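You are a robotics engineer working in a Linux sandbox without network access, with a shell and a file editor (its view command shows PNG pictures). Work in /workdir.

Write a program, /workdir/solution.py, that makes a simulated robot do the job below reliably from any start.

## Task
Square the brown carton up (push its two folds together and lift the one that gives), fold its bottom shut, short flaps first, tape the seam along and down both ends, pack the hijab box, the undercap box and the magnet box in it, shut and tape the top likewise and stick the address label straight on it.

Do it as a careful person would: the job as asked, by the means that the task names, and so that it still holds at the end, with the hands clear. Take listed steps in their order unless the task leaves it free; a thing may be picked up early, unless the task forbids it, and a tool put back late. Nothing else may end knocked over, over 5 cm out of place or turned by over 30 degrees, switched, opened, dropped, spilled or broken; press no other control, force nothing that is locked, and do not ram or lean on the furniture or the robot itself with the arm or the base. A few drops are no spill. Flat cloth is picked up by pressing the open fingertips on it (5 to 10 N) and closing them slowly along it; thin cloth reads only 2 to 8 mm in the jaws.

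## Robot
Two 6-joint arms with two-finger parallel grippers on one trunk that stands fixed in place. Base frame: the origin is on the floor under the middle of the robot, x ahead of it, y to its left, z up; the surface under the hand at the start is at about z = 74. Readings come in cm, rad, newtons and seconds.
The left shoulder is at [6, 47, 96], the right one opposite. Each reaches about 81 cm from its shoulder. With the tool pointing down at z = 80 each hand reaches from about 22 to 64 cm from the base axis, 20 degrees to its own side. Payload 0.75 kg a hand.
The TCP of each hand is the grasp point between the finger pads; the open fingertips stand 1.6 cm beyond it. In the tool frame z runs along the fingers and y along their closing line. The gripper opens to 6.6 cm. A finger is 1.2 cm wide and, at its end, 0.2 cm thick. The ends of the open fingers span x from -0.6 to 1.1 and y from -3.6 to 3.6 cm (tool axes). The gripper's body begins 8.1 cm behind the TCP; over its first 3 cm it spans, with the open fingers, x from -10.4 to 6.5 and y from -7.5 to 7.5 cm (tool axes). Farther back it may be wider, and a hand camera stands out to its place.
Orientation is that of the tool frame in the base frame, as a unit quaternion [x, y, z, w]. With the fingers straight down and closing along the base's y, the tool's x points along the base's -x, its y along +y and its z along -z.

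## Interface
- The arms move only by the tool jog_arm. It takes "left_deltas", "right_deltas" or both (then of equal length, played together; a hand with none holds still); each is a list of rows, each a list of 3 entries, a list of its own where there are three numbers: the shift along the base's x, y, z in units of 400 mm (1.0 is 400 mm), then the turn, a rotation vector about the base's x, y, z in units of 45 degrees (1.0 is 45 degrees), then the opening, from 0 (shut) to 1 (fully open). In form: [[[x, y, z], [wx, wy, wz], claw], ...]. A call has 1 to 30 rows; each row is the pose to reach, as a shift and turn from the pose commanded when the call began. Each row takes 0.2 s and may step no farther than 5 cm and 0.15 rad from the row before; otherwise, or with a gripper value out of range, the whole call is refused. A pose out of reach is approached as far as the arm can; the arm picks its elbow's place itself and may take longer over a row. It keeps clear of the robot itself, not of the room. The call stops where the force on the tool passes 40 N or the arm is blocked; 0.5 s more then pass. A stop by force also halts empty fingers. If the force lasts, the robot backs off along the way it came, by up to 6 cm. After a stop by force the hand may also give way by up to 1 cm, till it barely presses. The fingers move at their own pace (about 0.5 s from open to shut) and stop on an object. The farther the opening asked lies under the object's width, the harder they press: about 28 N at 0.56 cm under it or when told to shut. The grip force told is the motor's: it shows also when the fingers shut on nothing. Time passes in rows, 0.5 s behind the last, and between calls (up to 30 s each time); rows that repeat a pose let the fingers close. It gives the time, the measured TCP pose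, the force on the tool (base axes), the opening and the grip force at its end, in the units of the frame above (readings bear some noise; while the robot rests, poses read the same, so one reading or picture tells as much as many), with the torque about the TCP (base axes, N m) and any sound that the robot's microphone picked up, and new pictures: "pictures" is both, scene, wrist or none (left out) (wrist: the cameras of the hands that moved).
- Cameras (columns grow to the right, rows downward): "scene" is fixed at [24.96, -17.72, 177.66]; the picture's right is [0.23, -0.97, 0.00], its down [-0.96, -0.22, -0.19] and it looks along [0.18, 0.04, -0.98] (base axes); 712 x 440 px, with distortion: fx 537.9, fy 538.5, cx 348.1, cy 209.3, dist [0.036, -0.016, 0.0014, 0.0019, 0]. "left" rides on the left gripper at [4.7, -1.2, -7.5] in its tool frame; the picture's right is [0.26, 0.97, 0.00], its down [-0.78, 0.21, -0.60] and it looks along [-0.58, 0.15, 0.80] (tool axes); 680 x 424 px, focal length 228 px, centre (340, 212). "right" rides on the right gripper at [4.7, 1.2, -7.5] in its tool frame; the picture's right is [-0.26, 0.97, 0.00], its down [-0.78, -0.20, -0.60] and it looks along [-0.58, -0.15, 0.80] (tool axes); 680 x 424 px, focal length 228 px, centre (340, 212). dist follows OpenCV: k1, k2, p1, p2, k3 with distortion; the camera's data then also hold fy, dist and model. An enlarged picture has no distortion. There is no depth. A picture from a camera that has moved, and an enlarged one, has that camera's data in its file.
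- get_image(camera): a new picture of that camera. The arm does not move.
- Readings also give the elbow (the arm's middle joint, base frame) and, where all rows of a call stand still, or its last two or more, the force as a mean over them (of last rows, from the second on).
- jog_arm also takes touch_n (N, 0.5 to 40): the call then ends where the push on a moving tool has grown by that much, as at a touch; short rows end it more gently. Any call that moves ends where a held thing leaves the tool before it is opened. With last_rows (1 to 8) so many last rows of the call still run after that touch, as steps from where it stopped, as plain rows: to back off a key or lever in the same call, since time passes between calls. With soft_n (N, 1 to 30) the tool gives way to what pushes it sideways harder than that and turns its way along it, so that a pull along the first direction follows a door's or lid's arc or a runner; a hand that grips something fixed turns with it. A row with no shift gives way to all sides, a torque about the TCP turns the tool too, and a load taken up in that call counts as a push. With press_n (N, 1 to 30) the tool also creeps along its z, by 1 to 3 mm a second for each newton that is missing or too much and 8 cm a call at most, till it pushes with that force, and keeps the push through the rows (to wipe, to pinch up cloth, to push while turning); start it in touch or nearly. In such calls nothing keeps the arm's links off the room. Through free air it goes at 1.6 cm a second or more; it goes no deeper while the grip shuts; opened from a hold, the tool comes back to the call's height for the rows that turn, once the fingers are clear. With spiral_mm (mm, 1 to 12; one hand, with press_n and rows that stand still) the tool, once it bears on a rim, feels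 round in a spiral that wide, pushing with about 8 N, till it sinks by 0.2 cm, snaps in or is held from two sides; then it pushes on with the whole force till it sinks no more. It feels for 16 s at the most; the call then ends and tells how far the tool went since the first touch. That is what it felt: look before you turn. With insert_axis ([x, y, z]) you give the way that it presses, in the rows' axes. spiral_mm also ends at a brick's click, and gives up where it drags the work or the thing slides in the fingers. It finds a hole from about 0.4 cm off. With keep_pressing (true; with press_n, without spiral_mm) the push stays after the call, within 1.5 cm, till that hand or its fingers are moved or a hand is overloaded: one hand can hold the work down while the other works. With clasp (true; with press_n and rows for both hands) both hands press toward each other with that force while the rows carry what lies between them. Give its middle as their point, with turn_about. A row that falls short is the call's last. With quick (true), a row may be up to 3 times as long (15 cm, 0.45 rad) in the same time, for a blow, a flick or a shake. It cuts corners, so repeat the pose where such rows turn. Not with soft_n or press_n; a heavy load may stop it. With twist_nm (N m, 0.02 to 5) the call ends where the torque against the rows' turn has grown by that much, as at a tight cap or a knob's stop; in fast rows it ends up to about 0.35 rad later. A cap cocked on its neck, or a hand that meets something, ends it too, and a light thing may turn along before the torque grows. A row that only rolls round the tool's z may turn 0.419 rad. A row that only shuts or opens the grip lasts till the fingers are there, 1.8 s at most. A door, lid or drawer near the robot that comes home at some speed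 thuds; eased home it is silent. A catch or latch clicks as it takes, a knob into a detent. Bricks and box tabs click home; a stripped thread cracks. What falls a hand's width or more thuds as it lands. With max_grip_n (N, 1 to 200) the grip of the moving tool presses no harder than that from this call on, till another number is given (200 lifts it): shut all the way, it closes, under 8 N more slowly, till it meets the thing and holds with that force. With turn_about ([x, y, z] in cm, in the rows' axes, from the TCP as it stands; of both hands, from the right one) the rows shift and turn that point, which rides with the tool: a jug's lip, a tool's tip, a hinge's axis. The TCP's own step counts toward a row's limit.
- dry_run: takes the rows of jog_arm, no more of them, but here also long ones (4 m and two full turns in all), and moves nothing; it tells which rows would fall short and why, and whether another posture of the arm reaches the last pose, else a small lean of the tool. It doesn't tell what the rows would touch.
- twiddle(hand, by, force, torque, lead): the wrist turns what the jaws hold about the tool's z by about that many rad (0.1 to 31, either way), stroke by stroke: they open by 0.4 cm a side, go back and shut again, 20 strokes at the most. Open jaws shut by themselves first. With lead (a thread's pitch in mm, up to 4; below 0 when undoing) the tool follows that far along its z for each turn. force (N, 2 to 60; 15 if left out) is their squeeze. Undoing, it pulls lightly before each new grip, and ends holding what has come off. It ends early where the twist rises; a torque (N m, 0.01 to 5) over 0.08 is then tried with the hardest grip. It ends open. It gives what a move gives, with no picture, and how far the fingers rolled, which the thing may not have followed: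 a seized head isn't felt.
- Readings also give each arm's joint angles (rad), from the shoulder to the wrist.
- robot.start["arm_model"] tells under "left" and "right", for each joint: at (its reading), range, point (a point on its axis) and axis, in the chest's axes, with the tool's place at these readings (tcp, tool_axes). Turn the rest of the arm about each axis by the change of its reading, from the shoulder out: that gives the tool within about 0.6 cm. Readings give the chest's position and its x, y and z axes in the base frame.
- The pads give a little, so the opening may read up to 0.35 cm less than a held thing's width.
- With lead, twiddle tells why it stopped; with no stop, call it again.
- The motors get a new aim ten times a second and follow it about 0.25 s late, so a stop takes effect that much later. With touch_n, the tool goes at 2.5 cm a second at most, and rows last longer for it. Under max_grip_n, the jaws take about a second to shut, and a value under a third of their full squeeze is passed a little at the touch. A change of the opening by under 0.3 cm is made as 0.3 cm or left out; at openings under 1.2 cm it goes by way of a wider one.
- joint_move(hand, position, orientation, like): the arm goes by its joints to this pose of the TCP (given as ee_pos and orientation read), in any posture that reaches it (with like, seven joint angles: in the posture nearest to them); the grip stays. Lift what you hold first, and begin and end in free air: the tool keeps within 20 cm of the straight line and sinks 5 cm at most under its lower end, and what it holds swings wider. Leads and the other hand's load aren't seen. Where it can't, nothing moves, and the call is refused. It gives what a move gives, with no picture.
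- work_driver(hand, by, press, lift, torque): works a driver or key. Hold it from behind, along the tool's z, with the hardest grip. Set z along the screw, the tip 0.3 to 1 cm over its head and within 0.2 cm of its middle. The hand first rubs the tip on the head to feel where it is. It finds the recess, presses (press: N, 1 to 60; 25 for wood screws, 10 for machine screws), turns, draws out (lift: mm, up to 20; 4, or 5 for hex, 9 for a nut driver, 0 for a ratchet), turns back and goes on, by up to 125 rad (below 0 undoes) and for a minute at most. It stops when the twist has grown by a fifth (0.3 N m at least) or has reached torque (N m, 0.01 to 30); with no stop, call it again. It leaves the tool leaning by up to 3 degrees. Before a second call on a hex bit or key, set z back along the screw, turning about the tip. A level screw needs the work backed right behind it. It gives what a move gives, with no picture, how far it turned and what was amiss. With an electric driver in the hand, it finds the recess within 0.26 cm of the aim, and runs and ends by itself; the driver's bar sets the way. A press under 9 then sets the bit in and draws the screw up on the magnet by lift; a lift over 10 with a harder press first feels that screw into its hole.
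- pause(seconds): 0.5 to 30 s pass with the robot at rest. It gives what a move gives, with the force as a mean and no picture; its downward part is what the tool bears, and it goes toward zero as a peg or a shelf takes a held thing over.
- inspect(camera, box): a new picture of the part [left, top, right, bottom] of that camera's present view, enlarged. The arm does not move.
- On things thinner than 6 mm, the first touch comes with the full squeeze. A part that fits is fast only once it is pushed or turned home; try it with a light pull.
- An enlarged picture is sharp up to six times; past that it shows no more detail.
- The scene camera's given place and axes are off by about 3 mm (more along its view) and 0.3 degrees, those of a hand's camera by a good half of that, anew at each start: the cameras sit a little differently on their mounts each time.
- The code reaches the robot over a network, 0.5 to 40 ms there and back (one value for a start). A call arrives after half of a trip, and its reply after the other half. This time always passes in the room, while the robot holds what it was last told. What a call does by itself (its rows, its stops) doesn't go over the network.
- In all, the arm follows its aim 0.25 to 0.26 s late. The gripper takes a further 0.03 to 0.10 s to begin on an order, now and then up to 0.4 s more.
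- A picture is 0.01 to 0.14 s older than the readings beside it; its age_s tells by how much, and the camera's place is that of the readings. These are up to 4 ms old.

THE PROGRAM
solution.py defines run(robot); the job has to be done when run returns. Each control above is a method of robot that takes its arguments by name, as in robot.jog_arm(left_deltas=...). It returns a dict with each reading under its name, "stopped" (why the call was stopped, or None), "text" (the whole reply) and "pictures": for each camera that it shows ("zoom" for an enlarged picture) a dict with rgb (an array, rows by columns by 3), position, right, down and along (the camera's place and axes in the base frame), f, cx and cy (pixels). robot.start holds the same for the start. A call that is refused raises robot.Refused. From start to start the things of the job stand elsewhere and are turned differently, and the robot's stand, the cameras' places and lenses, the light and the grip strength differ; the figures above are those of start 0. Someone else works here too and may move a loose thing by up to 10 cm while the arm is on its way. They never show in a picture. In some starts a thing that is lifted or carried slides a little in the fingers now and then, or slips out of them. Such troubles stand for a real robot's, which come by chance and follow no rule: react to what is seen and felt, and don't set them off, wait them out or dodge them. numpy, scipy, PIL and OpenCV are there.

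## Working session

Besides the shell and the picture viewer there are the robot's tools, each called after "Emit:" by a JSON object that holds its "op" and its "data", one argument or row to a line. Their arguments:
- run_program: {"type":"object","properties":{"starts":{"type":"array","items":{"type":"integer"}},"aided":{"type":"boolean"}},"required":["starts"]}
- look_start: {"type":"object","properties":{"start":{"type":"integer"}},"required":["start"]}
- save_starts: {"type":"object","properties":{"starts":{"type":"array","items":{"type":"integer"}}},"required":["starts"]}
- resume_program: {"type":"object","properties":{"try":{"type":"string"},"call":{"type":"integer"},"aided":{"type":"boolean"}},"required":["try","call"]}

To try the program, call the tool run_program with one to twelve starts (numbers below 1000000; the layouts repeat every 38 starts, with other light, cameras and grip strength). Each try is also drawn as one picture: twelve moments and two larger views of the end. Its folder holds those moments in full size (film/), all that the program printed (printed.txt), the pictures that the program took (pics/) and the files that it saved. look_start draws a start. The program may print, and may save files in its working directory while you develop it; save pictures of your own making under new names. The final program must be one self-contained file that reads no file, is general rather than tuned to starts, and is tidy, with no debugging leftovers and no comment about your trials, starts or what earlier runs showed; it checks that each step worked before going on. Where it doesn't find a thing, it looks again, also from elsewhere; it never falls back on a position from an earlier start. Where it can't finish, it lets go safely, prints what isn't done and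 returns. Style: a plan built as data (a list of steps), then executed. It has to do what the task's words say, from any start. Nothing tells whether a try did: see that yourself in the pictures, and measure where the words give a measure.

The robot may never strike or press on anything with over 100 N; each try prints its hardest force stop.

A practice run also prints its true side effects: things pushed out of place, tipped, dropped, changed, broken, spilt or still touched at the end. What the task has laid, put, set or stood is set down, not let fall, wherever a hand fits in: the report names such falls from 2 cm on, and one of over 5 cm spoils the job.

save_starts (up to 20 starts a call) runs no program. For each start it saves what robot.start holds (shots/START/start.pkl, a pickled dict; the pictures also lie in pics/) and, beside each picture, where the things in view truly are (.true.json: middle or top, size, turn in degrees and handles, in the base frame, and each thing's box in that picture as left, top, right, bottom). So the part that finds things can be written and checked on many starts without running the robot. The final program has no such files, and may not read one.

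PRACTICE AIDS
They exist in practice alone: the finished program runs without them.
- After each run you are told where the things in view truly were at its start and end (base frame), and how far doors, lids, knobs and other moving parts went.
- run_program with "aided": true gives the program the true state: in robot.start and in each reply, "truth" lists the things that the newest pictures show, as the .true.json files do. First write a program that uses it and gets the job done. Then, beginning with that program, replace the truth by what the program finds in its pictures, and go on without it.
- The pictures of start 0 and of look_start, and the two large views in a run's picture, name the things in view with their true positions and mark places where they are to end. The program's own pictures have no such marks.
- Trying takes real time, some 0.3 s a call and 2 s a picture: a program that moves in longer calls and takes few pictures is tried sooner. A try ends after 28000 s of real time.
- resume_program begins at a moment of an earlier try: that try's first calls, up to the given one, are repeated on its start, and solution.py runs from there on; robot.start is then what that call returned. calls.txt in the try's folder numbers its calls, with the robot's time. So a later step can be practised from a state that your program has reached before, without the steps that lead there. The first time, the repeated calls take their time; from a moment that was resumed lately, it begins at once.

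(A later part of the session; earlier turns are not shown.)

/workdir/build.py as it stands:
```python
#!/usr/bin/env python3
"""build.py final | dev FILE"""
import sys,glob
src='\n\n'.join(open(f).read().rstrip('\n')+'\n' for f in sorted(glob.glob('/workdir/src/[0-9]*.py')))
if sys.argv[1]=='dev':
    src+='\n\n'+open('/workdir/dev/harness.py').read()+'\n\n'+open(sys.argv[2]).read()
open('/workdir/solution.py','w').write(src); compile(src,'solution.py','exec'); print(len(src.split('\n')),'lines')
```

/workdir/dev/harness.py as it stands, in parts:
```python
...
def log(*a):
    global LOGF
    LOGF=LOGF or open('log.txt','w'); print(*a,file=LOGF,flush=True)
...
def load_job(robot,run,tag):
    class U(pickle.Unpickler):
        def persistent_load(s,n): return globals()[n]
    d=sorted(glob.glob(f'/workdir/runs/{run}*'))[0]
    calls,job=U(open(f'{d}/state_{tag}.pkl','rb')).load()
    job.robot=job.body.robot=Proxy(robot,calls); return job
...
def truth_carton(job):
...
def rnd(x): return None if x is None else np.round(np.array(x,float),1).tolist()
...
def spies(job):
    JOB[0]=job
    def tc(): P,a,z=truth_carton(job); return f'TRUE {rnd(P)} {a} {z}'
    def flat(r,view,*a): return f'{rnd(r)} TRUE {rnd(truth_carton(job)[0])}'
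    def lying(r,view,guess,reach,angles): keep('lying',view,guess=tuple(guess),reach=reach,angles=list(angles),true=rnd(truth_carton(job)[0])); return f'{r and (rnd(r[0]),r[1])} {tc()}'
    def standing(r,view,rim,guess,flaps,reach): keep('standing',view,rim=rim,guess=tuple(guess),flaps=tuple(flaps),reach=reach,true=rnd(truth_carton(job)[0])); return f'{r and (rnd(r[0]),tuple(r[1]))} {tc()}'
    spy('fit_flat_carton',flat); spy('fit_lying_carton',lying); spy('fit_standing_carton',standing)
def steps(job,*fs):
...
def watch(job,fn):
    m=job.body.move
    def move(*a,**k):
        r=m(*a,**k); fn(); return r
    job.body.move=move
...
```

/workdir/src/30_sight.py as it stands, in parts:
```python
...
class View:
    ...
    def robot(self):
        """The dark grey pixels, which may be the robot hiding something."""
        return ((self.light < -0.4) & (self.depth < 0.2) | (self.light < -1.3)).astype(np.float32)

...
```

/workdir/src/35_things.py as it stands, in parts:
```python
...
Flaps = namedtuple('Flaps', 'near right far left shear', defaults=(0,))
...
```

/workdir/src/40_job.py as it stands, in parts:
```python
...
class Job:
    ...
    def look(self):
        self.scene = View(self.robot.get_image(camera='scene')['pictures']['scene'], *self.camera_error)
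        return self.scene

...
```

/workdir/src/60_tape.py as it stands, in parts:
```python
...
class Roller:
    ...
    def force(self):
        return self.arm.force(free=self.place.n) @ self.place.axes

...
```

```bash
cd /workdir; cat src/40_job.py
```

```text
# --------------------------------------------------------------------------------------------
# Looking around
# --------------------------------------------------------------------------------------------

WORK_AREA = grid((30, 62), (-58, 32), TABLE + 3, 4).reshape(-1, 3)


def shadow(hand, pose, eye, points):
    """The share of the points that an arm at this pose hides from the eye."""
    _, _, joints = chain(hand, postures(hand, pose)[0])
    parts = [(a + (b - a) * share, 5.5) for a, b in ((joints[1], joints[2]), (joints[2], joints[3]))
             for share in (0.25, 0.5, 0.75, 1)]
    parts += [(pose.p - back * pose.R[:, 2], radius) for back, radius in ((2, 5), (10, 10))]
    rays = (points - eye) / np.linalg.norm(points - eye, axis=1, keepdims=True)
    return np.any([np.linalg.norm(np.cross(rays, centre - eye), axis=1) < radius
                   for centre, radius in parts], axis=0).mean()


def rest_pose(hand, eye, points):
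    """A high pose near the shoulder from which the arm hides the least of the points."""
    def pose(swing):
        way = heading(MIRROR[hand] * swing)
        return tip_at(SHOULDER[hand] + 25 * way + 9 * Z, lean(way, 0))

    return pose(min((25, 10, -10, -35, -60, -85, 55, 85), key=lambda swing:
                    shadow(hand, pose(swing), eye, points) + abs(swing - 25) / 5000))


def camera_pose(hand, eye, target, top):
    """The pose that puts a hand's camera at eye, looking at target, its fingers toward top."""
    side = MIRROR[hand]
    right, along = unit((-0.26 * side, 0.97, 0)), unit((-0.58, -0.15 * side, 0.8))
    sight = unit(target - eye)
    across = unit(np.cross(top, sight))
    R = (np.column_stack([across, np.cross(sight, across), sight])
         @ np.array([right, np.cross(along, right), along]))
    R = matrix(rotvec(R))
    return Pose(eye - R @ (4.7, 1.2 * side, -7.5), R)


def fingertip_offset(view, pose):
    """How far the tip of the shut fingers is seen from where the readings put it, or None."""
    tip, (x, _, z) = pose.p + TIP * pose.R[:, 2], pose.R.T
    sight = unit(tip - view.eye)
    ahead = unit(z - (z @ sight) * sight)
    aside = np.cross(sight, ahead)
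    patch = grid((-4.5, 3), (-3.5, 3.5), 0, 0.05)
    grey = np.maximum(view.robot(), view.likeness(GREY))
    grey = view.sample(grey, tip + patch[..., :1] * ahead + patch[..., 1:2] * aside) > 0.5
    labels, _ = ndimage.label(ndimage.binary_opening(grey, np.ones((5, 5))))
    finger = patch[np.isin(labels, labels[0][labels[0] > 0])]
    if not len(finger) or finger[:, 0].max() > 2.5:
        return None
    end = finger[:, 0].max()
    last = finger[finger[:, 0] > end - 1.0]
    if np.ptp(last[:, 1]) > 2.6:
        return None
    return (end + 0.3 - 0.6 * abs(x @ ahead)) * ahead + last[:, 1].mean() * aside


class Job:
    """The robot, and what it knows about the things on the table."""

    def __init__(self, robot):
        self.robot, self.room = robot, Room()
        self.body = Body(robot, self.room)
        self.left, self.right = self.body.arms
        self.camera_error = (ZERO, ZERO)
        self.scene = View(robot.start['pictures']['scene'])
        self.carton = self.gun = self.label = self.rim = self.flaps = None
        self.boxes = {}

    def look(self):
        self.scene = View(self.robot.get_image(camera='scene')['pictures']['scene'], *self.camera_error)
        return self.scene

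    def zoom(self, point, radius):
        """An enlarged scene picture round a point."""
        size = self.scene.size
        half = np.minimum(radius * self.scene.scale(point) * size / size[1], size / 2)
        middle = np.clip(self.scene.project(point), half, size - half)
        box = np.r_[middle - half, middle + half].round().astype(int).tolist()
        picture = self.robot.inspect(camera='scene', box=box)['pictures']['zoom']
        return View(picture, *self.camera_error, self.scene.balance)

    def wrist_view(self, arm):
        picture = self.robot.get_image(camera=arm.hand)['pictures'][arm.hand]
        twist, eye = arm.pose.R @ arm.reported.R.T, vec(*picture['position'])
        return View(picture, arm.pose.p + twist @ (eye - arm.reported.p) - eye, rotvec(twist))

    def stand_clear(self, points=WORK_AREA, arms=None):
        """Takes the arms out of the scene camera's sight of the points."""
        rests = {arm: rest_pose(arm.hand, self.scene.eye, points) for arm in arms or self.body.arms}
        rests = {arm: pose for arm, pose in rests.items() if norm(pose.p - arm.goal.p) > 0.5}
        if rests:
            self.body.travel([rests])

    def views(self, point, radius, wide=False):
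        """Ever new views of a part of the table: from the scene camera, then from a hand."""
        self.stand_clear(point + grid((-radius, radius), (-radius, radius), 0, 3).reshape(-1, 3))
        if wide:
            yield self.look()
        else:
            yield self.zoom(point, 1.2 * radius)
        arm = self.left if point[1] > -3 else self.right
        for swing in (0, 50, -50):
            way = heading(bearing(point - SHOULDER[arm.hand]) + swing)
            poses = [camera_pose(arm.hand, point - back * way + 27 * Z, point + 6 * way, Z)
                     for back in (6, 12, 18, 24)]
            poses = [pose._replace(grip=1) for pose in poses
                     if best_posture(arm.hand, [pose])[1] > 0
                     and self.room.clearance(outer_points(pose._replace(grip=1))) > 3]
            if poses and not len(arm.extent):
                self.body.reach(arm, poses[0])
                self.body.go(arm, Pose())
                yield self.wrist_view(arm)

    def find(self, name, finder, point, radius, wide=False):
        for view in self.views(point, radius, wide):
            found = finder(view)
            if found:
                return found
        raise Trouble(f'the {name} is not to be seen')


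class Calibration:
    """A Kalman filter for the offsets of the arms' joints and the error of the scene camera."""

    JOINTS = {'left': slice(0, 6), 'right': slice(6, 12)}
    SHIFT, TWIST = slice(12, 15), slice(15, 18)

    def __init__(self):
        self.state = np.zeros(18)
        joints = np.radians([2, 1.5, 2, 4.5, 3, 2])
        self.spread = np.diag(np.r_[joints, joints, [0.35] * 3, [0.005] * 3] ** 2)
        # With the fingers straight down, the readings place the tool well.
        for hand, out in itertools.product(self.JOINTS, (25, 50)):
            q = postures(hand, Pose(SHOULDER[hand] + vec(out, 0, -18), lean(X, 0)))[0]
            rows = np.zeros((3, 18))
            rows[:, self.JOINTS[hand]] = jacobian(hand, q)[:3]
            self.update(rows / 0.35, np.zeros(3))

    def rows(self, hand, q, eye):
        """How the fingertip's place in the picture depends on the state, in units of its noise."""
        pose = chain(hand, q)[0]
        sight = pose.p + TIP * pose.R[:, 2] - eye
        rows = np.zeros((3, 18))
        rows[:, self.JOINTS[hand]] = jacobian(hand, q, TIP * Z)[:3]
        rows[:, self.SHIFT], rows[:, self.TWIST] = -np.eye(3), np.cross(sight, np.eye(3)).T
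        return (np.eye(3) - np.outer(unit(sight), unit(sight))) @ rows / 0.15

    def surprise(self, rows):
        return rows @ self.spread @ rows.T + np.eye(len(rows))

    def update(self, rows, error):
        """Takes in a measurement, unless it is too far from what was expected."""
        weight = np.linalg.inv(self.surprise(rows))
        if error @ weight @ error > 25:
            return False
        gain = self.spread @ rows.T @ weight
        self.state, self.spread = self.state + gain @ error, self.spread - gain @ rows @ self.spread
        return True


def showing_poses(job, arm):
    """Poses that show the shut fingers to the scene camera against plain wood."""
    scene, wood, options = job.scene, job.scene.likeness(WOOD), []
    around = grid((-3, 3), (-3, 3), 0, 0.4).reshape(-1, 3)
    for x, y, up, swing, tilt in itertools.product((34, 41, 48), range(-35, 26, 6), (13, 24),
                                                   (-55, -25, 0, 25, 55), (45, 68)):
        tip = vec(x, y, TABLE + up)
        pose = tip_at(tip, lean(heading(bearing(tip - SHOULDER[arm.hand]) + swing), tilt), 0)
        q = postures(arm.hand, pose)[0]
        if (slack(arm.hand, pose) > 5 and abs(unit(tip - scene.eye) @ pose.R[:, 2]) < 0.5
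                and q[WRIST_BEND] > 0.3 and best_posture(arm.hand, [pose])[1] > 0.1
                and outer_points(pose)[:, 0].max() < 56
                and scene.sample(wood, tip + around).min() > 0.5):
            options.append((pose, q))
    return options


def calibrate(job):
    """Shows the fingertips to the scene camera to learn how far the readings are off."""
    calibration = Calibration()
    for arm in job.body.arms:
        job.stand_clear()
        options, sightings = showing_poses(job, arm), 0
        for _ in range(min(9, len(options))):
            gains = [np.linalg.det(calibration.surprise(calibration.rows(arm.hand, q, job.scene.eye)))
                     for _, q in options]
            pose, _ = options.pop(int(np.argmax(gains)))
            job.body.reach(arm, pose)
            job.body.go(arm, Pose())
            view = job.zoom(pose.p, 8)
            offset = fingertip_offset(view, arm.pose)
            if offset is not None:
                sightings += calibration.update(calibration.rows(arm.hand, arm.joints, view.eye),
                                                offset / 0.15)
            for each in job.body.arms:
                each.offsets = calibration.state[calibration.JOINTS[each.hand]]
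            job.camera_error = calibration.state[calibration.SHIFT], calibration.state[calibration.TWIST]
            if sightings == 5:
                break
        if sightings < 2:
            raise Trouble(f'the scene camera does not show the {arm.hand} fingertips')


def find_flat_carton(job):
    job.carton = job.find('flat carton', lambda view: fit_flat_carton(view, Place(42, -14, -90), 16, 42),
                          vec(43, -20, TABLE), 22, wide=True)
    job.room.blocks['carton'] = Block(job.carton.shifted(WIDTH / 2), LENGTH + WIDTH, 2 * TUBE, 1.3)


def note_box(job, box, place):
    job.boxes[box] = place
    job.room.blocks[box.name] = Block(place, *box.size)


def find_box(job, box):
    if box in job.boxes:
        point, radius = job.boxes[box].at(), 16
    else:
        point, radius = vec(45, 15, TABLE), 22
    note_box(job, box, job.find(box.name, lambda view: spot_box(view, box), point, radius, wide=True))


def find_gun(job):
    guess = job.gun or Place(50, -50, 5)
    job.gun = job.find('tape gun', lambda view: fit_gun(view, guess, 16, 32), guess.at(), 18, wide=True)
    note_gun(job)


def note_gun(job):
    job.room.blocks['gun'] = Block(job.gun.shifted(6.5, -0.5), 19, 12.5, 5.8)
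    job.room.blocks['gun handle'] = Block(job.gun.shifted(-8.8, -1.8), 13.5, 3.2, 4.2)


def find_label(job):
    point = job.label.at() if job.label else vec(60, 18, TABLE)
    job.label = job.find('address label', spot_label, point + FEEDER_HEIGHT * Z, 16, wide=True)
    job.room.blocks['feeder'] = Block(job.label.shifted(2.6), 12, 12, FEEDER_HEIGHT)
    job.room.blocks['label'] = Block(job.label, *LABEL_SIZE, FEEDER_HEIGHT)


def chart_table(job):
    """Finds the table's near edge, and what else stands on it."""
    job.stand_clear()
    view, room = job.look(), job.room
    cells = room.cells()
    wood = view.sample(view.likeness(WOOD), cells) > 0.5
    lanes = wood[:, (cells[0, :, 1] > -50) & (cells[0, :, 1] < 25)]
    step = ndimage.correlate1d(lanes.mean(axis=1), [-1, -1, -1, 1, 1, 1])[:50]
    room.edge = float(cells[np.argmax(step), 0, 0])
    known = np.any([hidden(block.place.local(cells), block.place.local(view.eye),
                           cuboid((block.length + 2.5, block.width + 2.5, block.height + 0.5)))
                    for block in room.blocks.values()], axis=0)
    seen = (view.sample(view.robot(), cells, outside=1.0) < 0.3) & (cells[..., 0] > room.edge + 1)
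    bare = view.sample(view.likeness(BARE_TABLE), cells) > 0.5
    clutter = ndimage.binary_closing(~bare, iterations=2) & seen & ~known
    clutter = ndimage.binary_opening(ndimage.binary_fill_holes(clutter), np.ones((3, 3)))
    clutter &= (cells[..., 1] > job.gun.y - 4) | (cells[..., 0] > job.gun.x + 20)
    free = ndimage.binary_closing(bare | known, iterations=1) & (cells[..., 0] > room.edge) & ~clutter
    sheets = ndimage.binary_closing(view.sample(view.likeness(WHITE), cells) > 0.5, iterations=3)
    room.chart(clutter, ndimage.binary_opening(sheets & clutter, iterations=6), free)


def survey(job):
    job.stand_clear()
    job.look()
    calibrate(job)
    find_flat_carton(job)
    find_gun(job)
    find_label(job)
    for box in BOXES:
        find_box(job, box)
    chart_table(job)
```

```bash
cd /workdir; cat src/50_carton.py src/60_tape.py; cat dev/r3.py
```

```text
# --------------------------------------------------------------------------------------------
# Making up the carton
# --------------------------------------------------------------------------------------------

SQUARE_ANGLES = range(60, 121, 3)
FOLD_GRIP = 0.6
OUTER_FINGER, INNER_FINGER = (vec(0, side * FOLD_GRIP * OPENING / 2, TIP) for side in (-1, 1))


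def each_side(job, pose):
    """A waypoint for both hands: pose is given 1 for the left hand and -1 for the right."""
    return {job.left: pose(1), job.right: pose(-1)}


def lifted(waypoint, height):
    return {arm: moved(pose, height * Z) for arm, pose in waypoint.items()}


def note_carton(job, place, height):
    job.carton = place
    job.room.blocks['carton'] = Block(place, 2 * END, 2 * (SIDE if job.rim else TUBE), height)


def find_lying_carton(job):
    place, angle = job.find('squared carton', lambda view: fit_lying_carton(
        view, job.carton, 8, SQUARE_ANGLES), job.carton.at(up=8), 19)
    note_carton(job, place.shifted(WIDTH / 2 * sin_cos(angle)[1]), WIDTH + 0.5)
    return angle


def find_carton(job, expected=None, reach=8):
    """Finds the standing carton and how its flaps stand."""
    flaps = expected or job.flaps
    place, job.flaps = job.find('carton', lambda view: fit_standing_carton(
        view, job.rim, job.carton, flaps, reach), job.carton.at(up=job.rim - 3), 18)
    note_carton(job, place, job.rim + FLAP * max(sin_cos(angle)[1] for angle in job.flaps[:4]))


def squaring_poses(job, place):
    """The left fingers as a stop at one fold, and the outer right finger behind the other."""
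    lifter = lean(-place.u, 20, 90)
    behind = place.at(LENGTH / 2 + WIDTH + 1.2, -1)
    return {job.left: tip_at(place.at(-LENGTH / 2 - 1, -1), lean(place.u, 36, -90), 0),
            job.right: Pose(behind - lifter @ OUTER_FINGER, lifter, FOLD_GRIP)}


def clasp(job, place, up, roll, tilt, skew=0, gap=0.0, squeeze=0.0):
    """Both hands with their fingertips on the carton's ends, rolled about its length.

    Tilt raises the wrists while the fingers lie level, and skew swings them while they are upright.
    """
    def pose(side):
        way, (sin, cos) = side * place.u, sin_cos(roll)
        R = turn(-place.u, roll) @ lean(way, 90 - tilt * cos - side * skew * sin)
        return tip_at(place.at(up=up) - (END + 0.05 + gap) * way, R, 0.6, squeeze * way)

    return each_side(job, pose)


def flat_points(place):
    along = (-LENGTH / 2, LENGTH / 2 + WIDTH)
    return place.world(grid(along, (-TUBE, TUBE), 1, 1.5).reshape(-1, 3))


def hands_points(waypoints):
    return np.vstack([outer_points(pose) for waypoint in waypoints for pose in waypoint.values()])


def squaring_points(job, place):
    """The low points that the carton and the hands take up while it is squared and picked up."""
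    hands = [squaring_poses(job, place)] + [clasp(job, place, 8.3, 0, 8, gap=gap) for gap in (0, 2)]
    return np.vstack([flat_points(place), hands_points(hands)])


def squaring_place(job):
    movable = ['carton'] + [box.name for box in BOXES]
    places = [Place(max(40.0, job.room.edge + 9), y, -90) for y in (-14, -16, -12, -10, -8, -6)]
    return max(places, key=lambda place:
               min(2.0, job.room.clearance(squaring_points(job, place), movable)))


def standing_place(job):
    return Place(max(40.0, job.room.edge + 7.5), -6.5, -52)


def sliding_poses(job, place, up=1.1, push=0):
    """Both hands with their fingertips on the flat carton, near its two ends."""
    return {job.left: tip_at(place.at(-6, 0, up), lean(place.u, 36, -90), 0, -push * Z),
            job.right: tip_at(place.at(17, 0, up), lean(-place.u, 15), 0, -push * Z)}


def next_slide(job, start, goal):
    """The hands' poses for a slide, and its end. The right hand alone brings it within reach."""
    def both_reach(place):
        pose = sliding_poses(job, place)[job.left]
        movable = ['carton'] + [box.name for box in BOXES]
        return slack('left', pose) > 6 and job.room.clearance(outer_points(pose), movable) > 1

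    def right_only(place, up=1.1, push=0):
        return {job.right: sliding_poses(job, place.shifted(WIDTH / 2 - 17), up, push)[job.right]}

    if both_reach(start):
        return partial(sliding_poses, job), goal
    ways = [start.toward(goal, share)._replace(yaw=start.yaw) for share in np.linspace(0, 1, 9)]
    first = next((index for index, place in enumerate(ways) if both_reach(place)), 8)
    return right_only, ways[min(first + 1, 8)]


def slide_flat_carton(job):
    """Slides the flat carton under the fingertips to where both hands can work on it."""
    body, goal = job.body, squaring_place(job)
    for _ in range(6):
        find_flat_carton(job)
        start = job.carton
        if start.near(goal, 1.5, 5):
            return
        hands, end = next_slide(job, start, goal)
        body.travel([hands(start, 5), hands(end)])
        body.settle(*hands(start))
        seen = fit_flat_carton(job.look(), start, 2, 5)
        if seen and seen.near(start, 1, 3):
            body.move([hands(start), hands(start, push=6)], speed=1)
            body.move([hands(start.toward(end, share), push=6) for share in np.linspace(0.2, 1, 5)],
                      speed=1, spin=0.05)
            body.move([hands(end), hands(end, 8)], speed=2)
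    raise Trouble('the flat carton does not slide into place')


def on_arc(hinge, u, angle, radius=WIDTH):
    sin, cos = sin_cos(angle)
    return hinge + radius * (cos * u + sin * Z)


def raise_fold(job, finger_height):
    """Pushes the two folds together and lifts the right one until the carton is square.

    Gives the hinge that the fold turns about, or None if the carton stayed flat.
    """
    body, left, right, u = job.body, job.left, job.right, job.carton.u
    down = squaring_poses(job, job.carton)
    body.travel([lifted(down, 7), down])
    body.move([lifted(down, 1.5)])
    body.settle(left, right)
    seen = fit_flat_carton(job.look(), job.carton, 2, 5)
    if not seen or not seen.near(job.carton, 0.7, 2.5):
        body.move([lifted(down, 8)])
        return None
    right.point = OUTER_FINGER
    body.move([lifted(down, -0.6)], speed=0.6)
    body.move([{left: Pose(left.pose.p - 0.3 * Z), right: Pose(right.pose.p + finger_height * Z)}],
              speed=0.7)
    for _ in range(3):
        body.shift(right, -0.65 * u)
        body.level(right)
    body.shift(right, -1.8 * u, speed=0.7)
    hinge = right.place() - WIDTH * u - 0.52 * Z

    def arc(angle, inward, ahead=0.5):
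        return right.at(on_arc(hinge, u, angle, WIDTH - inward) - ahead * u, down[right].R)

    body.go(right, arc(14, 1.8, 0), arc(14, 0, 4), speed=0.6)
    body.go(right, arc(25, 2.8), arc(40, 2.2), arc(55, 1.6), speed=1.2)
    seen = fit_lying_carton(job.zoom(job.carton.at(4, 0, 6), 22), job.carton, 2, range(2, 80, 4))
    if seen and seen[1] > 30:
        body.go(right, arc(65, 1.4), arc(75, 1.3), arc(86, 1.3), speed=1.2)
        return hinge
    body.go(right, arc(40, 1), arc(20, 0), arc(10, -1), arc(10, -3), speed=1.2)
    body.move([lifted(down, 8)], speed=2)
    right.empty()
    return None


def bend_past_square(job, hinge):
    """Rolls the right hand out of the fold onto the top wall, and leans the carton over with it."""
    body, left, right, place = job.body, job.left, job.right, job.carton
    fold, stop, u = right.place(), left.goal.p, place.u
    angle = math.degrees(math.acos((fold - hinge) @ u / WIDTH))
    body.go(right, right.at(fold, turn(place.n, 6) @ lean(place.n, 0), push=-4 * u - 6 * Z), spin=0.06)
    right.point = INNER_FINGER
    hinge = fold - FOLD_GRIP * OPENING * u + 0.3 * Z - on_arc(ZERO, u, angle)

    def on_top(angle, down, ahead=0.0):
        return right.at(on_arc(hinge, u, angle), turn(place.n, -10) @ lean(place.n, 18),
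                        push=-ahead * u - down * Z)

    body.go(right, on_top(angle, 12, 4), spin=0.06)
    body.go(left, Pose(stop - 2 * u + Z), Pose(stop - 14 * u + 14 * Z))
    body.go(right, on_top(92, 12, 4), on_top(102, 11, 2.5), on_top(112, 9.5, 1), on_top(123, 8),
            on_top(135, 7), speed=1.2)
    body.wait(30)
    body.go(right, on_top(122, 5), on_top(110, 3), on_top(98, 2), on_top(92, 0), speed=1.2)
    body.shift(right, 6 * Z, speed=2)
    right.empty()


def square_up(job):
    for finger_height in (0.88, 0.8, 0.96, 0.88, 0.72, 1.04):
        slide_flat_carton(job)
        hinge = raise_fold(job, finger_height)
        if hinge is not None:
            break
    else:
        raise Trouble('the flat carton does not open')
    bend_past_square(job, hinge)
    note_carton(job, job.carton, WIDTH + 0.5)
    if abs(find_lying_carton(job) - 90) > 13:
        raise Trouble('the carton does not stay square')


def take_carton(job, hold, onward):
    """Brings both hands to the carton's ends and squeezes it. Gives the squeeze to ask for."""
    body, wanted = job.body, 7.0
    path = [lifted(hold(gap=5), 16), lifted(hold(gap=3), 2), hold(gap=2)]
    body.travel(path + onward)
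    body.move(path[1:])
    body.settle(job.left, job.right)
    body.move([hold()], speed=1)
    squeeze = wanted
    for _ in range(4):
        body.move([hold(squeeze=squeeze)], speed=1)
        missing = wanted - (job.right.force() - job.left.force()) @ job.carton.u / 2
        squeeze = float(np.clip(squeeze + 1.1 * missing, 0, wanted + 6))
        if abs(missing) < 1:
            return squeeze
    body.move(path[::-1], speed=2)
    raise Trouble('the hands do not get hold of the carton')


def set_carton_down(job, hold, squeeze):
    job.body.move([lifted(hold(squeeze=squeeze), 2)], speed=1.5)
    job.body.move([hold(squeeze=squeeze), hold(), hold(gap=3)], speed=1)
    job.body.move([lifted(hold(gap=5), 18)], speed=3)


def stand_bottom_up(job):
    """Lifts the squared carton by its ends and stands it on its open top flaps."""
    start, goal = job.carton, standing_place(job)
    over = goal._replace(yaw=start.yaw)

    def carry(squeeze):
        return ([clasp(job, place, 17, 0, 8, squeeze=squeeze) for place in (start, over)]
                + [clasp(job, over, 17, roll, 8, squeeze=squeeze) for roll in range(10, 91, 10)]
                + [clasp(job, over.toward(goal, share), 17, 90, 8, 20 * share, squeeze=squeeze)
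                   for share in np.linspace(0.1, 1, 10)])

    squeeze = take_carton(job, partial(clasp, job, start.shifted(0, -1), 8.0, 0, 8), carry(0))
    job.body.move(carry(squeeze), speed=2)
    set_carton_down(job, partial(clasp, job, goal, TUBE + 0.6, 90, 8, 20), squeeze)
    job.rim, job.flaps = BOTTOM_UP, OPEN
    note_carton(job, goal, 2 * TUBE)
    find_carton(job)


def turn_over(job):
    """Lifts the carton by its ends and turns it from its top flaps onto its taped bottom."""
    find_carton(job)
    start, goal = job.carton, standing_place(job)

    def carry(squeeze):
        return [clasp(job, start.toward(goal, 1 - roll / 180), 17.5, roll, 20, 10, squeeze=squeeze)
                for roll in range(180, -1, -10)]

    squeeze = take_carton(job, partial(clasp, job, start, 11.6, 180, 20), carry(0))
    job.body.move(carry(squeeze), speed=2)
    set_carton_down(job, partial(clasp, job, goal, 5.0, 0, 20), squeeze)
    job.rim, job.flaps = UPRIGHT, OPEN
    note_carton(job, goal, UPRIGHT + FLAP)
    find_carton(job)


def fold_short_flaps(job, angle=147):
    """Folds both short flaps in and pinches each against its wall, so that they stay down."""
    body, place, hinge = job.body, job.carton, job.rim - 0.35

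    def at(inward, up, push_in=0, push_down=0, grip=1.0):
        def pose(side):
            way = side * place.u
            R = turn(np.cross(way, Z), 8 * (side > 0)) @ lean(place.n, 20)
            return tip_at(place.at(0, 3, hinge + up) + (inward - END + 0.2) * way, R, grip,
                          push_in * way - push_down * Z)
        return each_side(job, pose)

    body.travel([at(-7, 10), at(1.4, -2.8)])
    body.move([at(-7, 6)])
    body.settle(job.left, job.right)
    body.move([at(-4.5, 5.7), at(-3.4, 5.5, 2), at(-1, 4.5, 2, 2), at(1, 2.7, 1, 3),
               at(1.6, 0.5, 0, 3), at(1.4, -2.8, 0, 3)], speed=1.5)
    spans = {arm: min(OPENING, 0.55 + (TABLE + hinge + 0.4 - arm.place()[2])
                      * math.tan(math.radians(180 - angle))) for arm in body.arms}
    body.move([{arm: at(span / 2 - 0.2, -2.8, 0, 2, 1 + (span / OPENING - 1) * share)[arm]
                for arm, span in spans.items()} for share in (0.3, 0.6, 1)], hold=4, may_stop=True)
    body.wait(10)
    body.move([at(1.2, -2.8)], hold=2, may_stop=True)
    body.move([at(1.2, 2), at(-5, 11)], speed=2)
    find_carton(job, SHORT_FOLDED)
    if min(job.flaps.left, job.flaps.right) < 60:
        raise Trouble('the short flaps do not stay down')


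def on_long_flaps(job, angle, outside=0.6):
    """The shut fingers of both hands on the long flaps, and the ways in which they push."""
    place, (sin, cos) = job.carton, sin_cos(angle)

    def pose(side):
        inward = -side * place.n
        along, way = sin * inward + cos * Z, cos * inward - sin * Z
        swing, tilt, offset = (-30, 55 - 9 * max(sin, 0), 1.5) if side > 0 else (115, 35, 0)
        tip = place.at(offset, 0, job.rim) - SIDE * inward + 5.6 * along - outside * cos * inward
        return tip_at(tip + 0.15 * sin * Z, lean(heading(place.yaw + swing), tilt, -90 * side), 0, way)

    return each_side(job, pose)


def pushing(waypoint, forces):
    return {arm: pose._replace(push=forces.get(arm, 0) * pose.push) for arm, pose in waypoint.items()}


def fold_long_flaps(job):
    """Folds both long flaps at once, pushing as hard as it takes to keep up with them."""
    body, first = job.body, min(job.flaps.near, job.flaps.far, 0)

    def beside(angle):
        return pushing(on_long_flaps(job, angle), {})

    body.travel([lifted(beside(first - 20), 5), beside(first - 20), beside(0), beside(90)])
    body.move([beside(first - 20)])
    body.settle(job.left, job.right)
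    body.move([beside(first - 3)], speed=1.5)
    forces = dict.fromkeys(body.arms, 4.5)
    for angle in np.linspace(first + 12, 90, math.ceil((92 - first) / 14)):
        waypoint = on_long_flaps(job, angle)
        for _ in range(3):
            body.move([pushing(waypoint, forces)], speed=1.5)
            lags = {arm: arm.lag() @ pose.push for arm, pose in waypoint.items()}
            for arm, pose in waypoint.items():
                more = np.clip(0.7 * lags[arm] / arm.give(pose.push), -2.5, 2.5)
                forces[arm] = float(np.clip(forces[arm] + more, 0, 10))
            if max(lags.values()) < 0.7:
                break
    body.wait(10)
    body.move([beside(angle) for angle in range(80, 19, -10)] + [lifted(beside(20), 5)], speed=1.5)
    find_carton(job, AJAR)
    if max(lags.values()) > 1.5 or min(job.flaps.near, job.flaps.far) < 30:
        raise Trouble('the long flaps do not fold down')
# --------------------------------------------------------------------------------------------
# Taping
# --------------------------------------------------------------------------------------------

GUN_HOLD = Pose(vec(-3.4, -1.8, -0.3), lean(X, 7, 180))
GUN_WEIGHT = 4.5
GUN_EXTENT = np.array([(along, across, up) for up in (-GUN_MIDDLE, GUN_MIDDLE) for along, across in
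                       ((-15.5, -1.8), (-9, -1.8), (0, 5), (8, 5.5), (16, 0), (16, -6.5), (8, -6.5))])
ROLLER_RADIUS = 1.2
TAIL = 5.0


def in_hand(points):
    """Points of the gun in the axes of the tool that holds it."""
    return (points - GUN_HOLD.p) @ GUN_HOLD.R


def gun_grasp(place):
    """The right hand on the lying gun's handle, turned a little if its wrist needs that."""
    def pose(twist):
        return Pose(place.world(GUN_HOLD.p + GUN_MIDDLE * Z), turn(Z, twist) @ place.axes @ GUN_HOLD.R)

    return max(map(pose, (0, 3.5, -3.5, 7, -7)),
               key=lambda pose: min(0.0, best_posture('right', [moved(pose, 8 * Z), pose])[1]))


def holds_gun(job):
    return 1.5 < job.right.opening < 4.0


def take_gun(job):
    body, arm = job.body, job.right
    for _ in range(4):
        find_gun(job)
        grasp = gun_grasp(job.gun)
        body.reach(arm, moved(grasp, 14 * Z)._replace(grip=0.9), grasp)
        body.shift(arm, -7 * Z)
        body.settle(arm)
        seen = fit_gun(job.wrist_view(arm), job.gun, 2, 6)
        if seen and seen.near(job.gun, 1.5, 5, 360):
            grasp = gun_grasp(job.gun)
            body.go(arm, grasp, speed=1.5)
            body.settle(arm)
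            body.go(arm, Pose(grip=0), hold=4, max_grip_n=200)
            arm.carry(in_hand(GUN_ROLLER), GUN_WEIGHT, in_hand(2 * X), in_hand(GUN_EXTENT))
            body.shift(arm, 4 * Z, speed=1, hold=3, may_stop=True)
            if holds_gun(job):
                body.shift(arm, 18 * Z - 6 * X, speed=2)
                return
            arm.empty()
            body.go(arm, Pose(grip=0.9), hold=3)
        body.shift(arm, 10 * Z)
    raise Trouble('the tape gun does not come up')


def put_gun_back(job):
    body, arm, grasp = job.body, job.right, gun_grasp(job.gun)
    body.reach(arm, moved(grasp, 20 * Z - 6 * X), grasp)
    body.go(arm, moved(grasp, 4 * Z))
    body.settle(arm)
    arm.point = arm.centre
    for height in np.arange(2.4, -2, -0.6):
        body.go(arm, moved(grasp, height * Z), speed=0.7)
        if arm.lag()[2] < -0.5:
            break
    arm.empty()
    body.go(arm, arm.pose, Pose(grip=0.9), hold=2)
    body.go(arm, moved(arm.goal, -8 * arm.goal.R[:, 2]), moved(arm.goal, 20 * Z))


def roller_pose(place, point, tilt, push=ZERO):
    """The right hand's pose for the gun's roller at a point (carton axes), its top tilted ahead."""
    R = turn(place.n, -tilt) @ np.column_stack([-Z, place.u, -place.n]) @ GUN_HOLD.R
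    return Pose(place.world(point) - R @ in_hand(GUN_ROLLER), R, 0, place.axes @ push)


def seam_path(place, top):
    """The roller's way up the right end, along the top and down the left end."""
    out = END + ROLLER_RADIUS
    return [roller_pose(place, vec(along, 0, top + up), tilt) for along, up, tilt in (
        (out + 4, 8, -25), (out + 3.5, -TAIL, -25), (out, -TAIL, -25), (out, 1.2, -25), (3, 1.2, 10),
        (-8.5, 1.2, 56), (-out, 0, 56), (-out, -TAIL, 56), (-out, -TAIL, 30), (-out - 2.5, 4, 35))]


class Roller:
    """The gun's roller, feeling its way over the carton.

    Points are in the carton's axes, from the middle of its top.
    """

    def __init__(self, job, top):
        self.body, self.arm, self.place, self.top = job.body, job.right, job.carton, top
        self.error, self.point, self.tilt = ZERO, ZERO, 0

    def at(self):
        return self.place.local(self.arm.place()) - self.top * Z + self.error

    def force(self):
        return self.arm.force(free=self.place.n) @ self.place.axes

    def go(self, point, tilt, push=ZERO):
        self.point, self.tilt = point, tilt
        self.body.go(self.arm, roller_pose(self.place, point + self.top * Z - self.error, tilt, push),
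                     speed=1.2, spin=0.06)

    def press(self, point, tilt, normal, tries=3, force=6.0):
        """Goes to a point on a face, and corrects its aim until it presses with that force."""
        for _ in range(tries):
            self.go(point, tilt, -force * normal)
            missing = force - self.force() @ normal
            give = self.arm.give(self.place.axes @ normal)
            self.error = self.error + np.clip(0.8 * missing * give, -1.5, 1.5) * normal
            self.arm.nudge(-0.5 * self.at()[1] * self.place.n)
            if abs(missing) < 1.3:
                return

    def round_corner(self, way, normal, beyond, force=6.0):
        """Rolls on until it has dropped round the face's edge, and takes that spot as beyond."""
        level = self.at() @ normal
        for _ in range(12):
            self.go(self.point + 0.6 * way, self.tilt, -force * normal)
            if level - self.at() @ normal > 1.0 and self.force() @ normal < 2.8:
                self.error = self.error + (beyond - self.at()) * (1, 0, 1)
                return
        raise Trouble("the tape gun does not find the carton's edge")


def easiest(hand, options):
    """The first of these paths that an arm follows easily, or else the easiest."""
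    return max(options, key=lambda path: min(0.05, best_posture(hand, path)[1]))


def holding_paths(place, top):
    """The left hand's ways onto both long flaps near their end, and from there onto the far one."""
    def path(first, second):
        both, far = place.at(-6.5, 0, top), place.at(-3, 5.9, top)
        ahead, aside = lean(place.u, first), lean(heading(place.yaw - 55), second)
        return [tip_at(both + 12 * Z - 3 * place.u, ahead, 1), tip_at(both, ahead, 1),
                tip_at(both + 5 * Z - 3 * place.u, ahead, 0),
                tip_at(far + 5 * Z - 6 * place.u + 2 * place.n, aside, 0), tip_at(far, aside, 0)]

    return easiest('left', [path(*tilts) for tilts in ((45, 50), (30, 35), (30, 25), (20, 20))])


def press_down(job, arm, pose, force):
    job.body.go(arm, moved(pose, 1.5 * Z)._replace(push=-4 * Z), speed=1.5)
    job.body.go(arm, pose._replace(push=-force * Z), speed=1)


def run_tape(job):
    """Holds the long flaps shut and draws one strip up one end, along the seam and down the other."""
    body, left, right, top = job.body, job.left, job.right, job.rim + 0.2
    holding, path = holding_paths(job.carton, top), seam_path(job.carton, top)
    body.reach(left, *holding)
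    body.go(left, moved(holding[1], 7.5 * Z))
    body.settle(left)
    press_down(job, left, holding[1], 10)
    body.reach(right, *path)
    roller, out = Roller(job, top), END + ROLLER_RADIUS
    body.go(right, path[1], speed=2.5)
    body.settle(right, times=2)
    roller.go(vec(out + 1, 0, -TAIL), -25)
    for up in (-TAIL, -3.5, -2):
        roller.press(vec(out, 0, up), -25, X)
    roller.round_corner(Z, X, vec(10, 0, ROLLER_RADIUS))
    for along, tilt in ((9.8, -25), (8, -15), (5.5, 0), (3, 10)):
        roller.press(vec(along, 0, ROLLER_RADIUS), tilt, Z)
    body.go(left, moved(holding[1], Z)._replace(push=ZERO), *holding[2:4], moved(holding[4], 3 * Z))
    body.settle(left)
    press_down(job, left, holding[4], 10)
    for along, tilt in ((0, 25), (-3, 40), (-6, 52), (-8.5, 56)):
        roller.press(vec(along, 0, ROLLER_RADIUS), tilt, Z, tries=2)
    roller.round_corner(-X, Z, vec(-out, 0, -1.3))
    for up in (-1.5, -3.3, -TAIL):
        roller.press(vec(-out, 0, up), 56, -X)
    cut = False
    for tilt in (50, 43, 36, 29, 22):
        roller.press(roller.point, tilt, -X, tries=1)
        cut = 'snap' in body.heard
        if cut:
            break
    roller.go(roller.point, roller.tilt)
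    roller.go(roller.point - 2.5 * X, roller.tilt)
    body.shift(right, 14 * Z, speed=2)
    body.go(left, moved(holding[4], Z)._replace(push=ZERO), moved(holding[3], 4 * Z))
    job.stand_clear(arms=[left])
    if not cut:
        raise Trouble('the tape is not cut')
def run(robot):
    job=load_job(robot,'072','57'); spies(job); a=job.right
    def fn():
        if job.robot.time>126 and not job.rim:
            job.look(); P,ang,z=truth_carton(job)
            log(job.robot.calls,'tip',P and P.local(a.place()),'lag',a.lag(),'F',a.force(),rnd(P),ang.get('lw'),z,[P.local(t['pivot']) for t in job.robot.newest if t['name'] in('brown carton back wall',) and P])
    watch(job,fn)
    square_up(job); del job.body.move
    steps(job,stand_bottom_up,partial(fold_short_flaps,angle=135),fold_long_flaps)
```

View /workdir/start0/pics/000_scene.png

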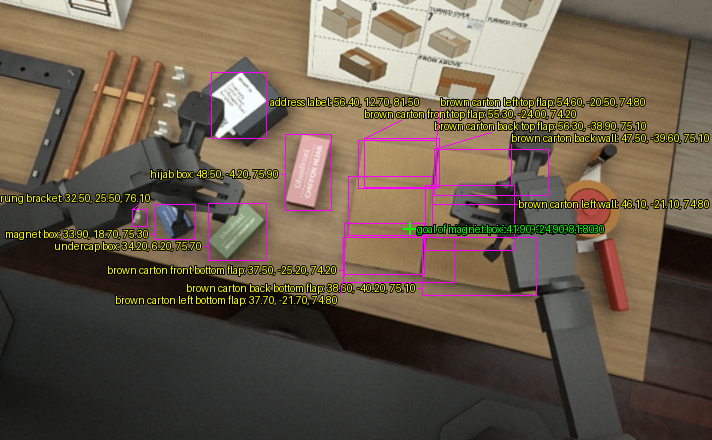

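```bash
cd /workdir; ls runs | tail -8; ls runs/077*; cat > dev/r4.py <<'E'
def run(robot):
    job=load_job(robot,'077','125'); spies(job)
    job.flaps=Flaps(0,75,0,82); job.look(); P,ang,z=truth_carton(job); log(P,ang,job.carton)
    def fn():
        job.look(); P,ang,z=truth_carton(job)
        log(job.robot.calls,rnd(P),ang,'F',job.left.force(),job.right.force())
    watch(job,fn)
    steps(job,fold_long_flaps)
E
python build.py dev dev/r4.py; cat dev/x_work.py | sed -n 1,80p
```

```text
070_start36
071_start22
072_start22
073_start22
074_start22
075_start22
076_start22
077_start22
calls.txt
film
film.png
log.txt
pics
printed.txt
solution.py
state_115.pkl
state_125.pkl
state_fail.pkl
views
1868 lines
from x_gun import *
O=0*Z
def cl(m,u,ph,gap=0,F=0,t0=8):
    o={}
    for h,d in(('left',u),('right',-u)):
        R=rot(-u,ph)@lean(d,90-t0*math.cos(math.radians(ph))); o[h]=(m-(11.35+gap)*d-1.6*R[:,2],R,1,F*d)
    return o
def standup(b,c,u,to,u2):
    m=c+8.3*Z
    both(b,[cl(m+14*Z,u,0,6),cl(m,u,0,2)],free=True); b.settle()
    both(b,[cl(m,u,0),cl(m,u,0,F=6)],speed=1); b.report()
    hi=to+17*Z
    both(b,[cl(m+8*Z,u,0,F=6),cl(hi,u2,0,F=6)],speed=2); show(look(b),'lift')
    both(b,[cl(hi,u2,ph,F=6) for ph in range(10,91,10)]); show(look(b),'turned')
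    lo=to+12.5*Z
    both(b,[cl(lo,u2,90,F=6)],speed=1); b.report()
    both(b,[cl(lo,u2,90),cl(lo,u2,90,3)],speed=1); show(look(b),'let go')
    both(b,[cl(lo+15*Z,u2,0,9,t0=40)])
def crease(b,c,u,zh,angle=147):
    n=np.cross(Z,u)
    def P(inw,upw,F=0,Fz=0,g=1):
        o=crease_pose(c,u,zh,inw,upw,g); return {h:o[h]+(F*d-Fz*Z,) for h,d in(('left',u),('right',-u))}
    both(b,[P(-7,10),P(-7,6)],free=True); b.settle()
    both(b,[P(-4.5,5.7),P(-3.4,5.5,2),P(-1,4.5,2,2),P(1,2.7,1,3),P(1.6,.5,0,3),P(1.4,-2.8,0,3)],speed=1.5); show(look(b),'down'); b.report()
    w={h:.55+(zh-b.tip(h)[2]+.4)*math.tan(math.radians(180-angle)) for h in HANDS}
    both(b,[{h:P(w[h]/2-.2,-2.8,0,2,(6.6+(w[h]-6.6)*k)/6.6)[h] for h in HANDS} for k in(.3,.6,1)],hold=4); show(look(b),'pinch'); b.report()
    b.last=b.r.pause(seconds=10)
    both(b,[P(1.2,-2.8)],hold=2); both(b,[P(1.2,2),P(-5,11)],speed=2); show(look(b),'free')
def long2(c,u,zh,th,F=0,r=5.5):
    o={}; n=np.cross(Z,u); s,k=sc(th)
    for h,e,head,roll,tl in(('left',-n,-10,-90,48),('right',n,115,90,35)):
        tip=c+(zh-74)*Z-7.7*e+r*(s*e+k*Z)+(-k*e*.5+s*Z*.15)
        R=lean(rot(Z,head)@u,tl,roll); o[h]=(tip-1.6*R[:,2],R,0,F*(k*e-s*Z))
    return o
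def fold_long(b,c,u,zh):
    both(b,[up(long2(c,u,zh,-20),4.5*Z),long2(c,u,zh,-20)],free=True); b.settle()
    for a,e in((0,30),(40,70),(80,90)):
        both(b,[long2(c,u,zh,t,3.5) for t in range(a,e+1,10)],speed=1.5); show(look(b),e); print(b.err('left').round(1),b.err('right').round(1))
    b.last=b.r.pause(seconds=10)
    both(b,[long2(c,u,zh,t) for t in range(80,29,-10)],speed=1.5); show(look(b),'back')
    both(b,[up(long2(c,u,zh,20),4*Z)]); home(b)
def flipped(tilt=14,a=-3.7): return V(a,-1.8,-.3),lean(X,tilt,180)
def swingq(b,h,q1,n=14,**kw):
    q0=b.q[h]; return b.play({h:[fk(h,q0+(q1-q0)*k/n) for k in range(1,n+1)]},**kw)
def take_gun2(b,G,yaw,H):
    Rg=gframe(yaw); p=G+Rg@H[0]; R=Rg@H[1]
    q=ik('right',p+14*Z,R)[0]; print(q,ik('right',p,R,q)); swingq(b,'right',q)
    b.play({'right':[(p-6*R[:,2],R,.8)]},free=True); b.settle('right')
    b.go('right',p,R,speed=1.5); b.settle('right')
    b.go('right',g=0,hold=4,max_grip_n=200); b.report(['right'])
    b.go('right',p+4*Z,f=4*Z,speed=1); b.report(['right']); print(gun(look(b)))
    b.go('right',p+26*Z-8*X,speed=2)

def staged(b,h,q1,**kw):
    """roll first, then the arm, last the wrist bend"""
    q=b.q[h].copy(); qa=q.copy(); qa[5]=q1[5]+q1[3]; ok=swingq(b,h,qa,n=10,**kw)
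    qb=q1.copy(); qb[4]=.6; qb[3]=0; qb[5]=qa[5]; qb[2]=min(qb[2],1.9); ok=ok and swingq(b,h,qb,n=8,**kw)
    return ok
def give(b,h,d):
    J=jac(h,b.q[h])[:3]; return d@(J/STIFF)@J.T@d
def shove(b,poses,F0,Fmax,tol=.7,tries=3,**kw):
    """poses: list of hand->(p,R,g,dir); the push along dir grows till the hand keeps up"""
    F={h:F0 for h in poses[0]}
    for w in poses:
        for k in range(tries):
            if not b.play({h:[w[h][:3]+(F[h]*w[h][3],)] for h in w},**kw): return False
            lag={h:b.err(h)@w[h][3] for h in w}
            print('  ',{h[0]:(round(F[h],1),round(lag[h],1)) for h in w},end='')
            for h in w: F[h]=np.clip(F[h]+np.clip(.7*lag[h]/give(b,h,w[h][3]),-2.5,2.5),0,Fmax)
            if max(lag.values())<tol: break
        print()
    return True
def long2(c,u,zh,th,F=0,r=5.6):
    o={}; n=np.cross(Z,u); s,k=sc(th)
    for h,e,head,roll,tl,s0 in(('left',-n,-30,-90,46,1.5),('right',n,115,90,35,0)):
        tip=c+(zh-74)*Z-7.7*e+r*(s*e+k*Z)+(-k*e*.6+s*Z*.15)+s0*u
        R=lean(rot(Z,head)@u,tl,roll); o[h]=(tip-1.6*R[:,2],R,0,F*(k*e-s*Z))
    return o
def fold_long(b,c,u,zh):
    both(b,[up(long2(c,u,zh,-20),4.5*Z),long2(c,u,zh,-20)],free=True); b.settle()
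```

Emit:
{"op": "resume_program", "data": {
  "try": "077_start22",
  "call": 125,
  "aided": true
}}

```text
start 22: the program crashed; ended at 247 s after 16 calls; force stops 0; side effects: swap carton back bottom is still touched; swap carton front bottom is still touched; picture: runs/078_start22/film.png
truly, at the start (base frame, cm): brown carton middle [38.6, -7.2, 74.2], turned -85.0 degrees; hijab box middle [48.9, 30.0, 75.9], turned -92.0 degrees; brown carton inside top [34.2, -7.5, 81.8], turned -85.0 degrees; undercap box middle [47.6, 11.6, 75.7], turned 17.0 degrees; magnet box middle [34.1, 22.8, 75.3], turned -104.0 degrees; address label middle [60.0, 24.3, 81.5], turned -60.0 degrees; rung bracket middle [38.3, 40.5, 76.1], turned -90.0 degrees; brown carton left bottom flap middle [29.9, -4.4, 74.8], turned to 0.0 degrees (shut 90.0, open 0.0); brown carton front bottom flap middle [29.8, -7.9, 74.2], turned to 0.0 degrees (shut 90.0, open 0.0); rung bracket middle [44.1, 40.5, 76.1], turned -86.0 degrees; brown carton left wall middle [38.4, -3.7, 74.8], turned to 2.0 degrees (shut 90.0, open 0.0); rung bracket middle [32.5, 40.5, 76.1], turned -94.0 degrees; rung bracket middle [49.9, 40.5, 76.1], turned -94.0 degrees; brown carton back bottom flap middle [31.0, -22.8, 75.1], turned to 0.0 degrees (shut 90.0, open 0.0); brown carton back wall middle [39.9, -22.1, 75.1], turned to 178.0 degrees (shut 90.0, open 0.0); rung middle [46.5, 45.7, 75.9], turned 0.0 degrees
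truly, at the end (base frame, cm): brown carton middle [34.9, -11.8, 86.6], turned -59.0 degrees; hijab box middle [48.9, 30.0, 75.9], turned -92.0 degrees; brown carton inside top [41.5, -7.9, 91.1], turned -59.0 degrees; undercap box middle [47.6, 11.6, 75.7], turned 17.0 degrees; magnet box middle [34.1, 22.8, 75.3], turned -104.0 degrees; address label middle [60.0, 24.3, 81.5], turned -60.0 degrees; brown carton front bottom flap middle [35.3, -11.6, 95.5], turned to 6.5 degrees (shut 90.0, open 0.0); brown carton back bottom flap middle [47.8, -4.3, 95.5], turned to 6.0 degrees (shut 90.0, open 0.0); brown carton back wall middle [48.2, -4.1, 86.6], turned to 90.7 degrees (shut 90.0, open 0.0); brown carton right bottom flap middle [45.4, -14.3, 91.8], turned to 82.3 degrees (shut 90.0, open 0.0); brown carton left bottom flap middle [37.7, -1.5, 92.3], turned to 75.2 degrees (shut 90.0, open 0.0); brown carton right wall middle [47.3, -17.5, 86.6], turned to 89.3 degrees (shut 90.0, open 0.0); brown carton left wall middle [35.8, 1.7, 86.6], turned to 89.3 degrees (shut 90.0, open 0.0); brown carton front top flap middle [34.8, -11.9, 77.8], turned to -1.9 degrees (shut 90.0, open 0.0); brown carton back top flap middle [48.1, -4.1, 77.8], turned to 1.4 degrees (shut 90.0, open 0.0); brown carton left top flap middle [35.8, 1.7, 78.2], turned to -0.0 degrees (shut 90.0, open 0.0)
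truly, parts that move: brown carton left bottom flap turns from 90 (shut) to 0 (open) degrees: 0 at the start, 0 to 125.5 on the way, 75.2 at the end; brown carton front bottom flap turns from 90 (shut) to 0 (open) degrees: 0 at the start, -1.4 to 11.5 on the way, 6.5 at the end; brown carton left wall turns from 90 (shut) to 0 (open) degrees: 2 at the start, 2 to 135 on the way, 89.3 at the end; brown carton back bottom flap turns from 90 (shut) to 0 (open) degrees: 0 at the start, -1.4 to 11.3 on the way, 6 at the end; brown carton back wall turns from 90 (shut) to 0 (open) degrees: 178 at the start, 45 to 178 on the way, 90.7 at the end; brown carton right bottom flap turns from 90 (shut) to 0 (open) degrees: -0 at the start, -0 to 137 on the way, 82.3 at the end; brown carton left top flap turns from 90 (shut) to 0 (open) degrees: 0 at the start, 0 to 0 on the way, -0 at the end; brown carton back top flap turns from 90 (shut) to 0 (open) degrees: 0 at the start, 0 to 7.3 on the way, 1.4 at the end
FAILED fold_long_flaps Trouble('the arm stopped (stopped in row 1 (left hand): the arm was blocked (hand on something outside); the commanded pose is now the measured one)')
Traceback (most recent call last):
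  File "solution.py", line 1844, in steps
    try: f(job)
         ~^^^^^
  File "solution.py", line 1566, in fold_long_flaps
    body.move([pushing(waypoint, forces)], speed=1.5)
    ~~~~~~~~~^^^^^^^^^^^^^^^^^^^^^^^^^^^^^^^^^^^^^^^^
  File "solution.py", line 1852, in move
    r=m(*a,**k); fn(); return r
  File "solution.py", line 412, in move
    raise Trouble(f'the arm stopped ({why})')
<run_path>.Trouble: the arm stopped (stopped in row 1 (left hand): the arm was blocked (hand on something outside); the commanded pose is now the measured one)

During handling of the above exception, another exception occurred:

Traceback (most recent call last):
  File "solution.py", line 1867, in run
    steps(job,fold_long_flaps)
    ~~~~~^^^^^^^^^^^^^^^^^^^^^
  File "solution.py", line 1846, in steps
    log(traceback.format_exc()[-700:]); print('FAILED',name,repr(e)); save_job(job,'fail'); return False
                                                                      ~~~~~~~~^^^^^^^^^^^^
  File "solution.py", line 1802, in save_job
    with open(f'state_{tag}.pkl','wb') as f: P(f).dump((r.calls,job))
                                             ~~~~~~~~~^^^^^^^^^^^^^^^
AttributeError: Can't get local object 'watch.<locals>.move'
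```

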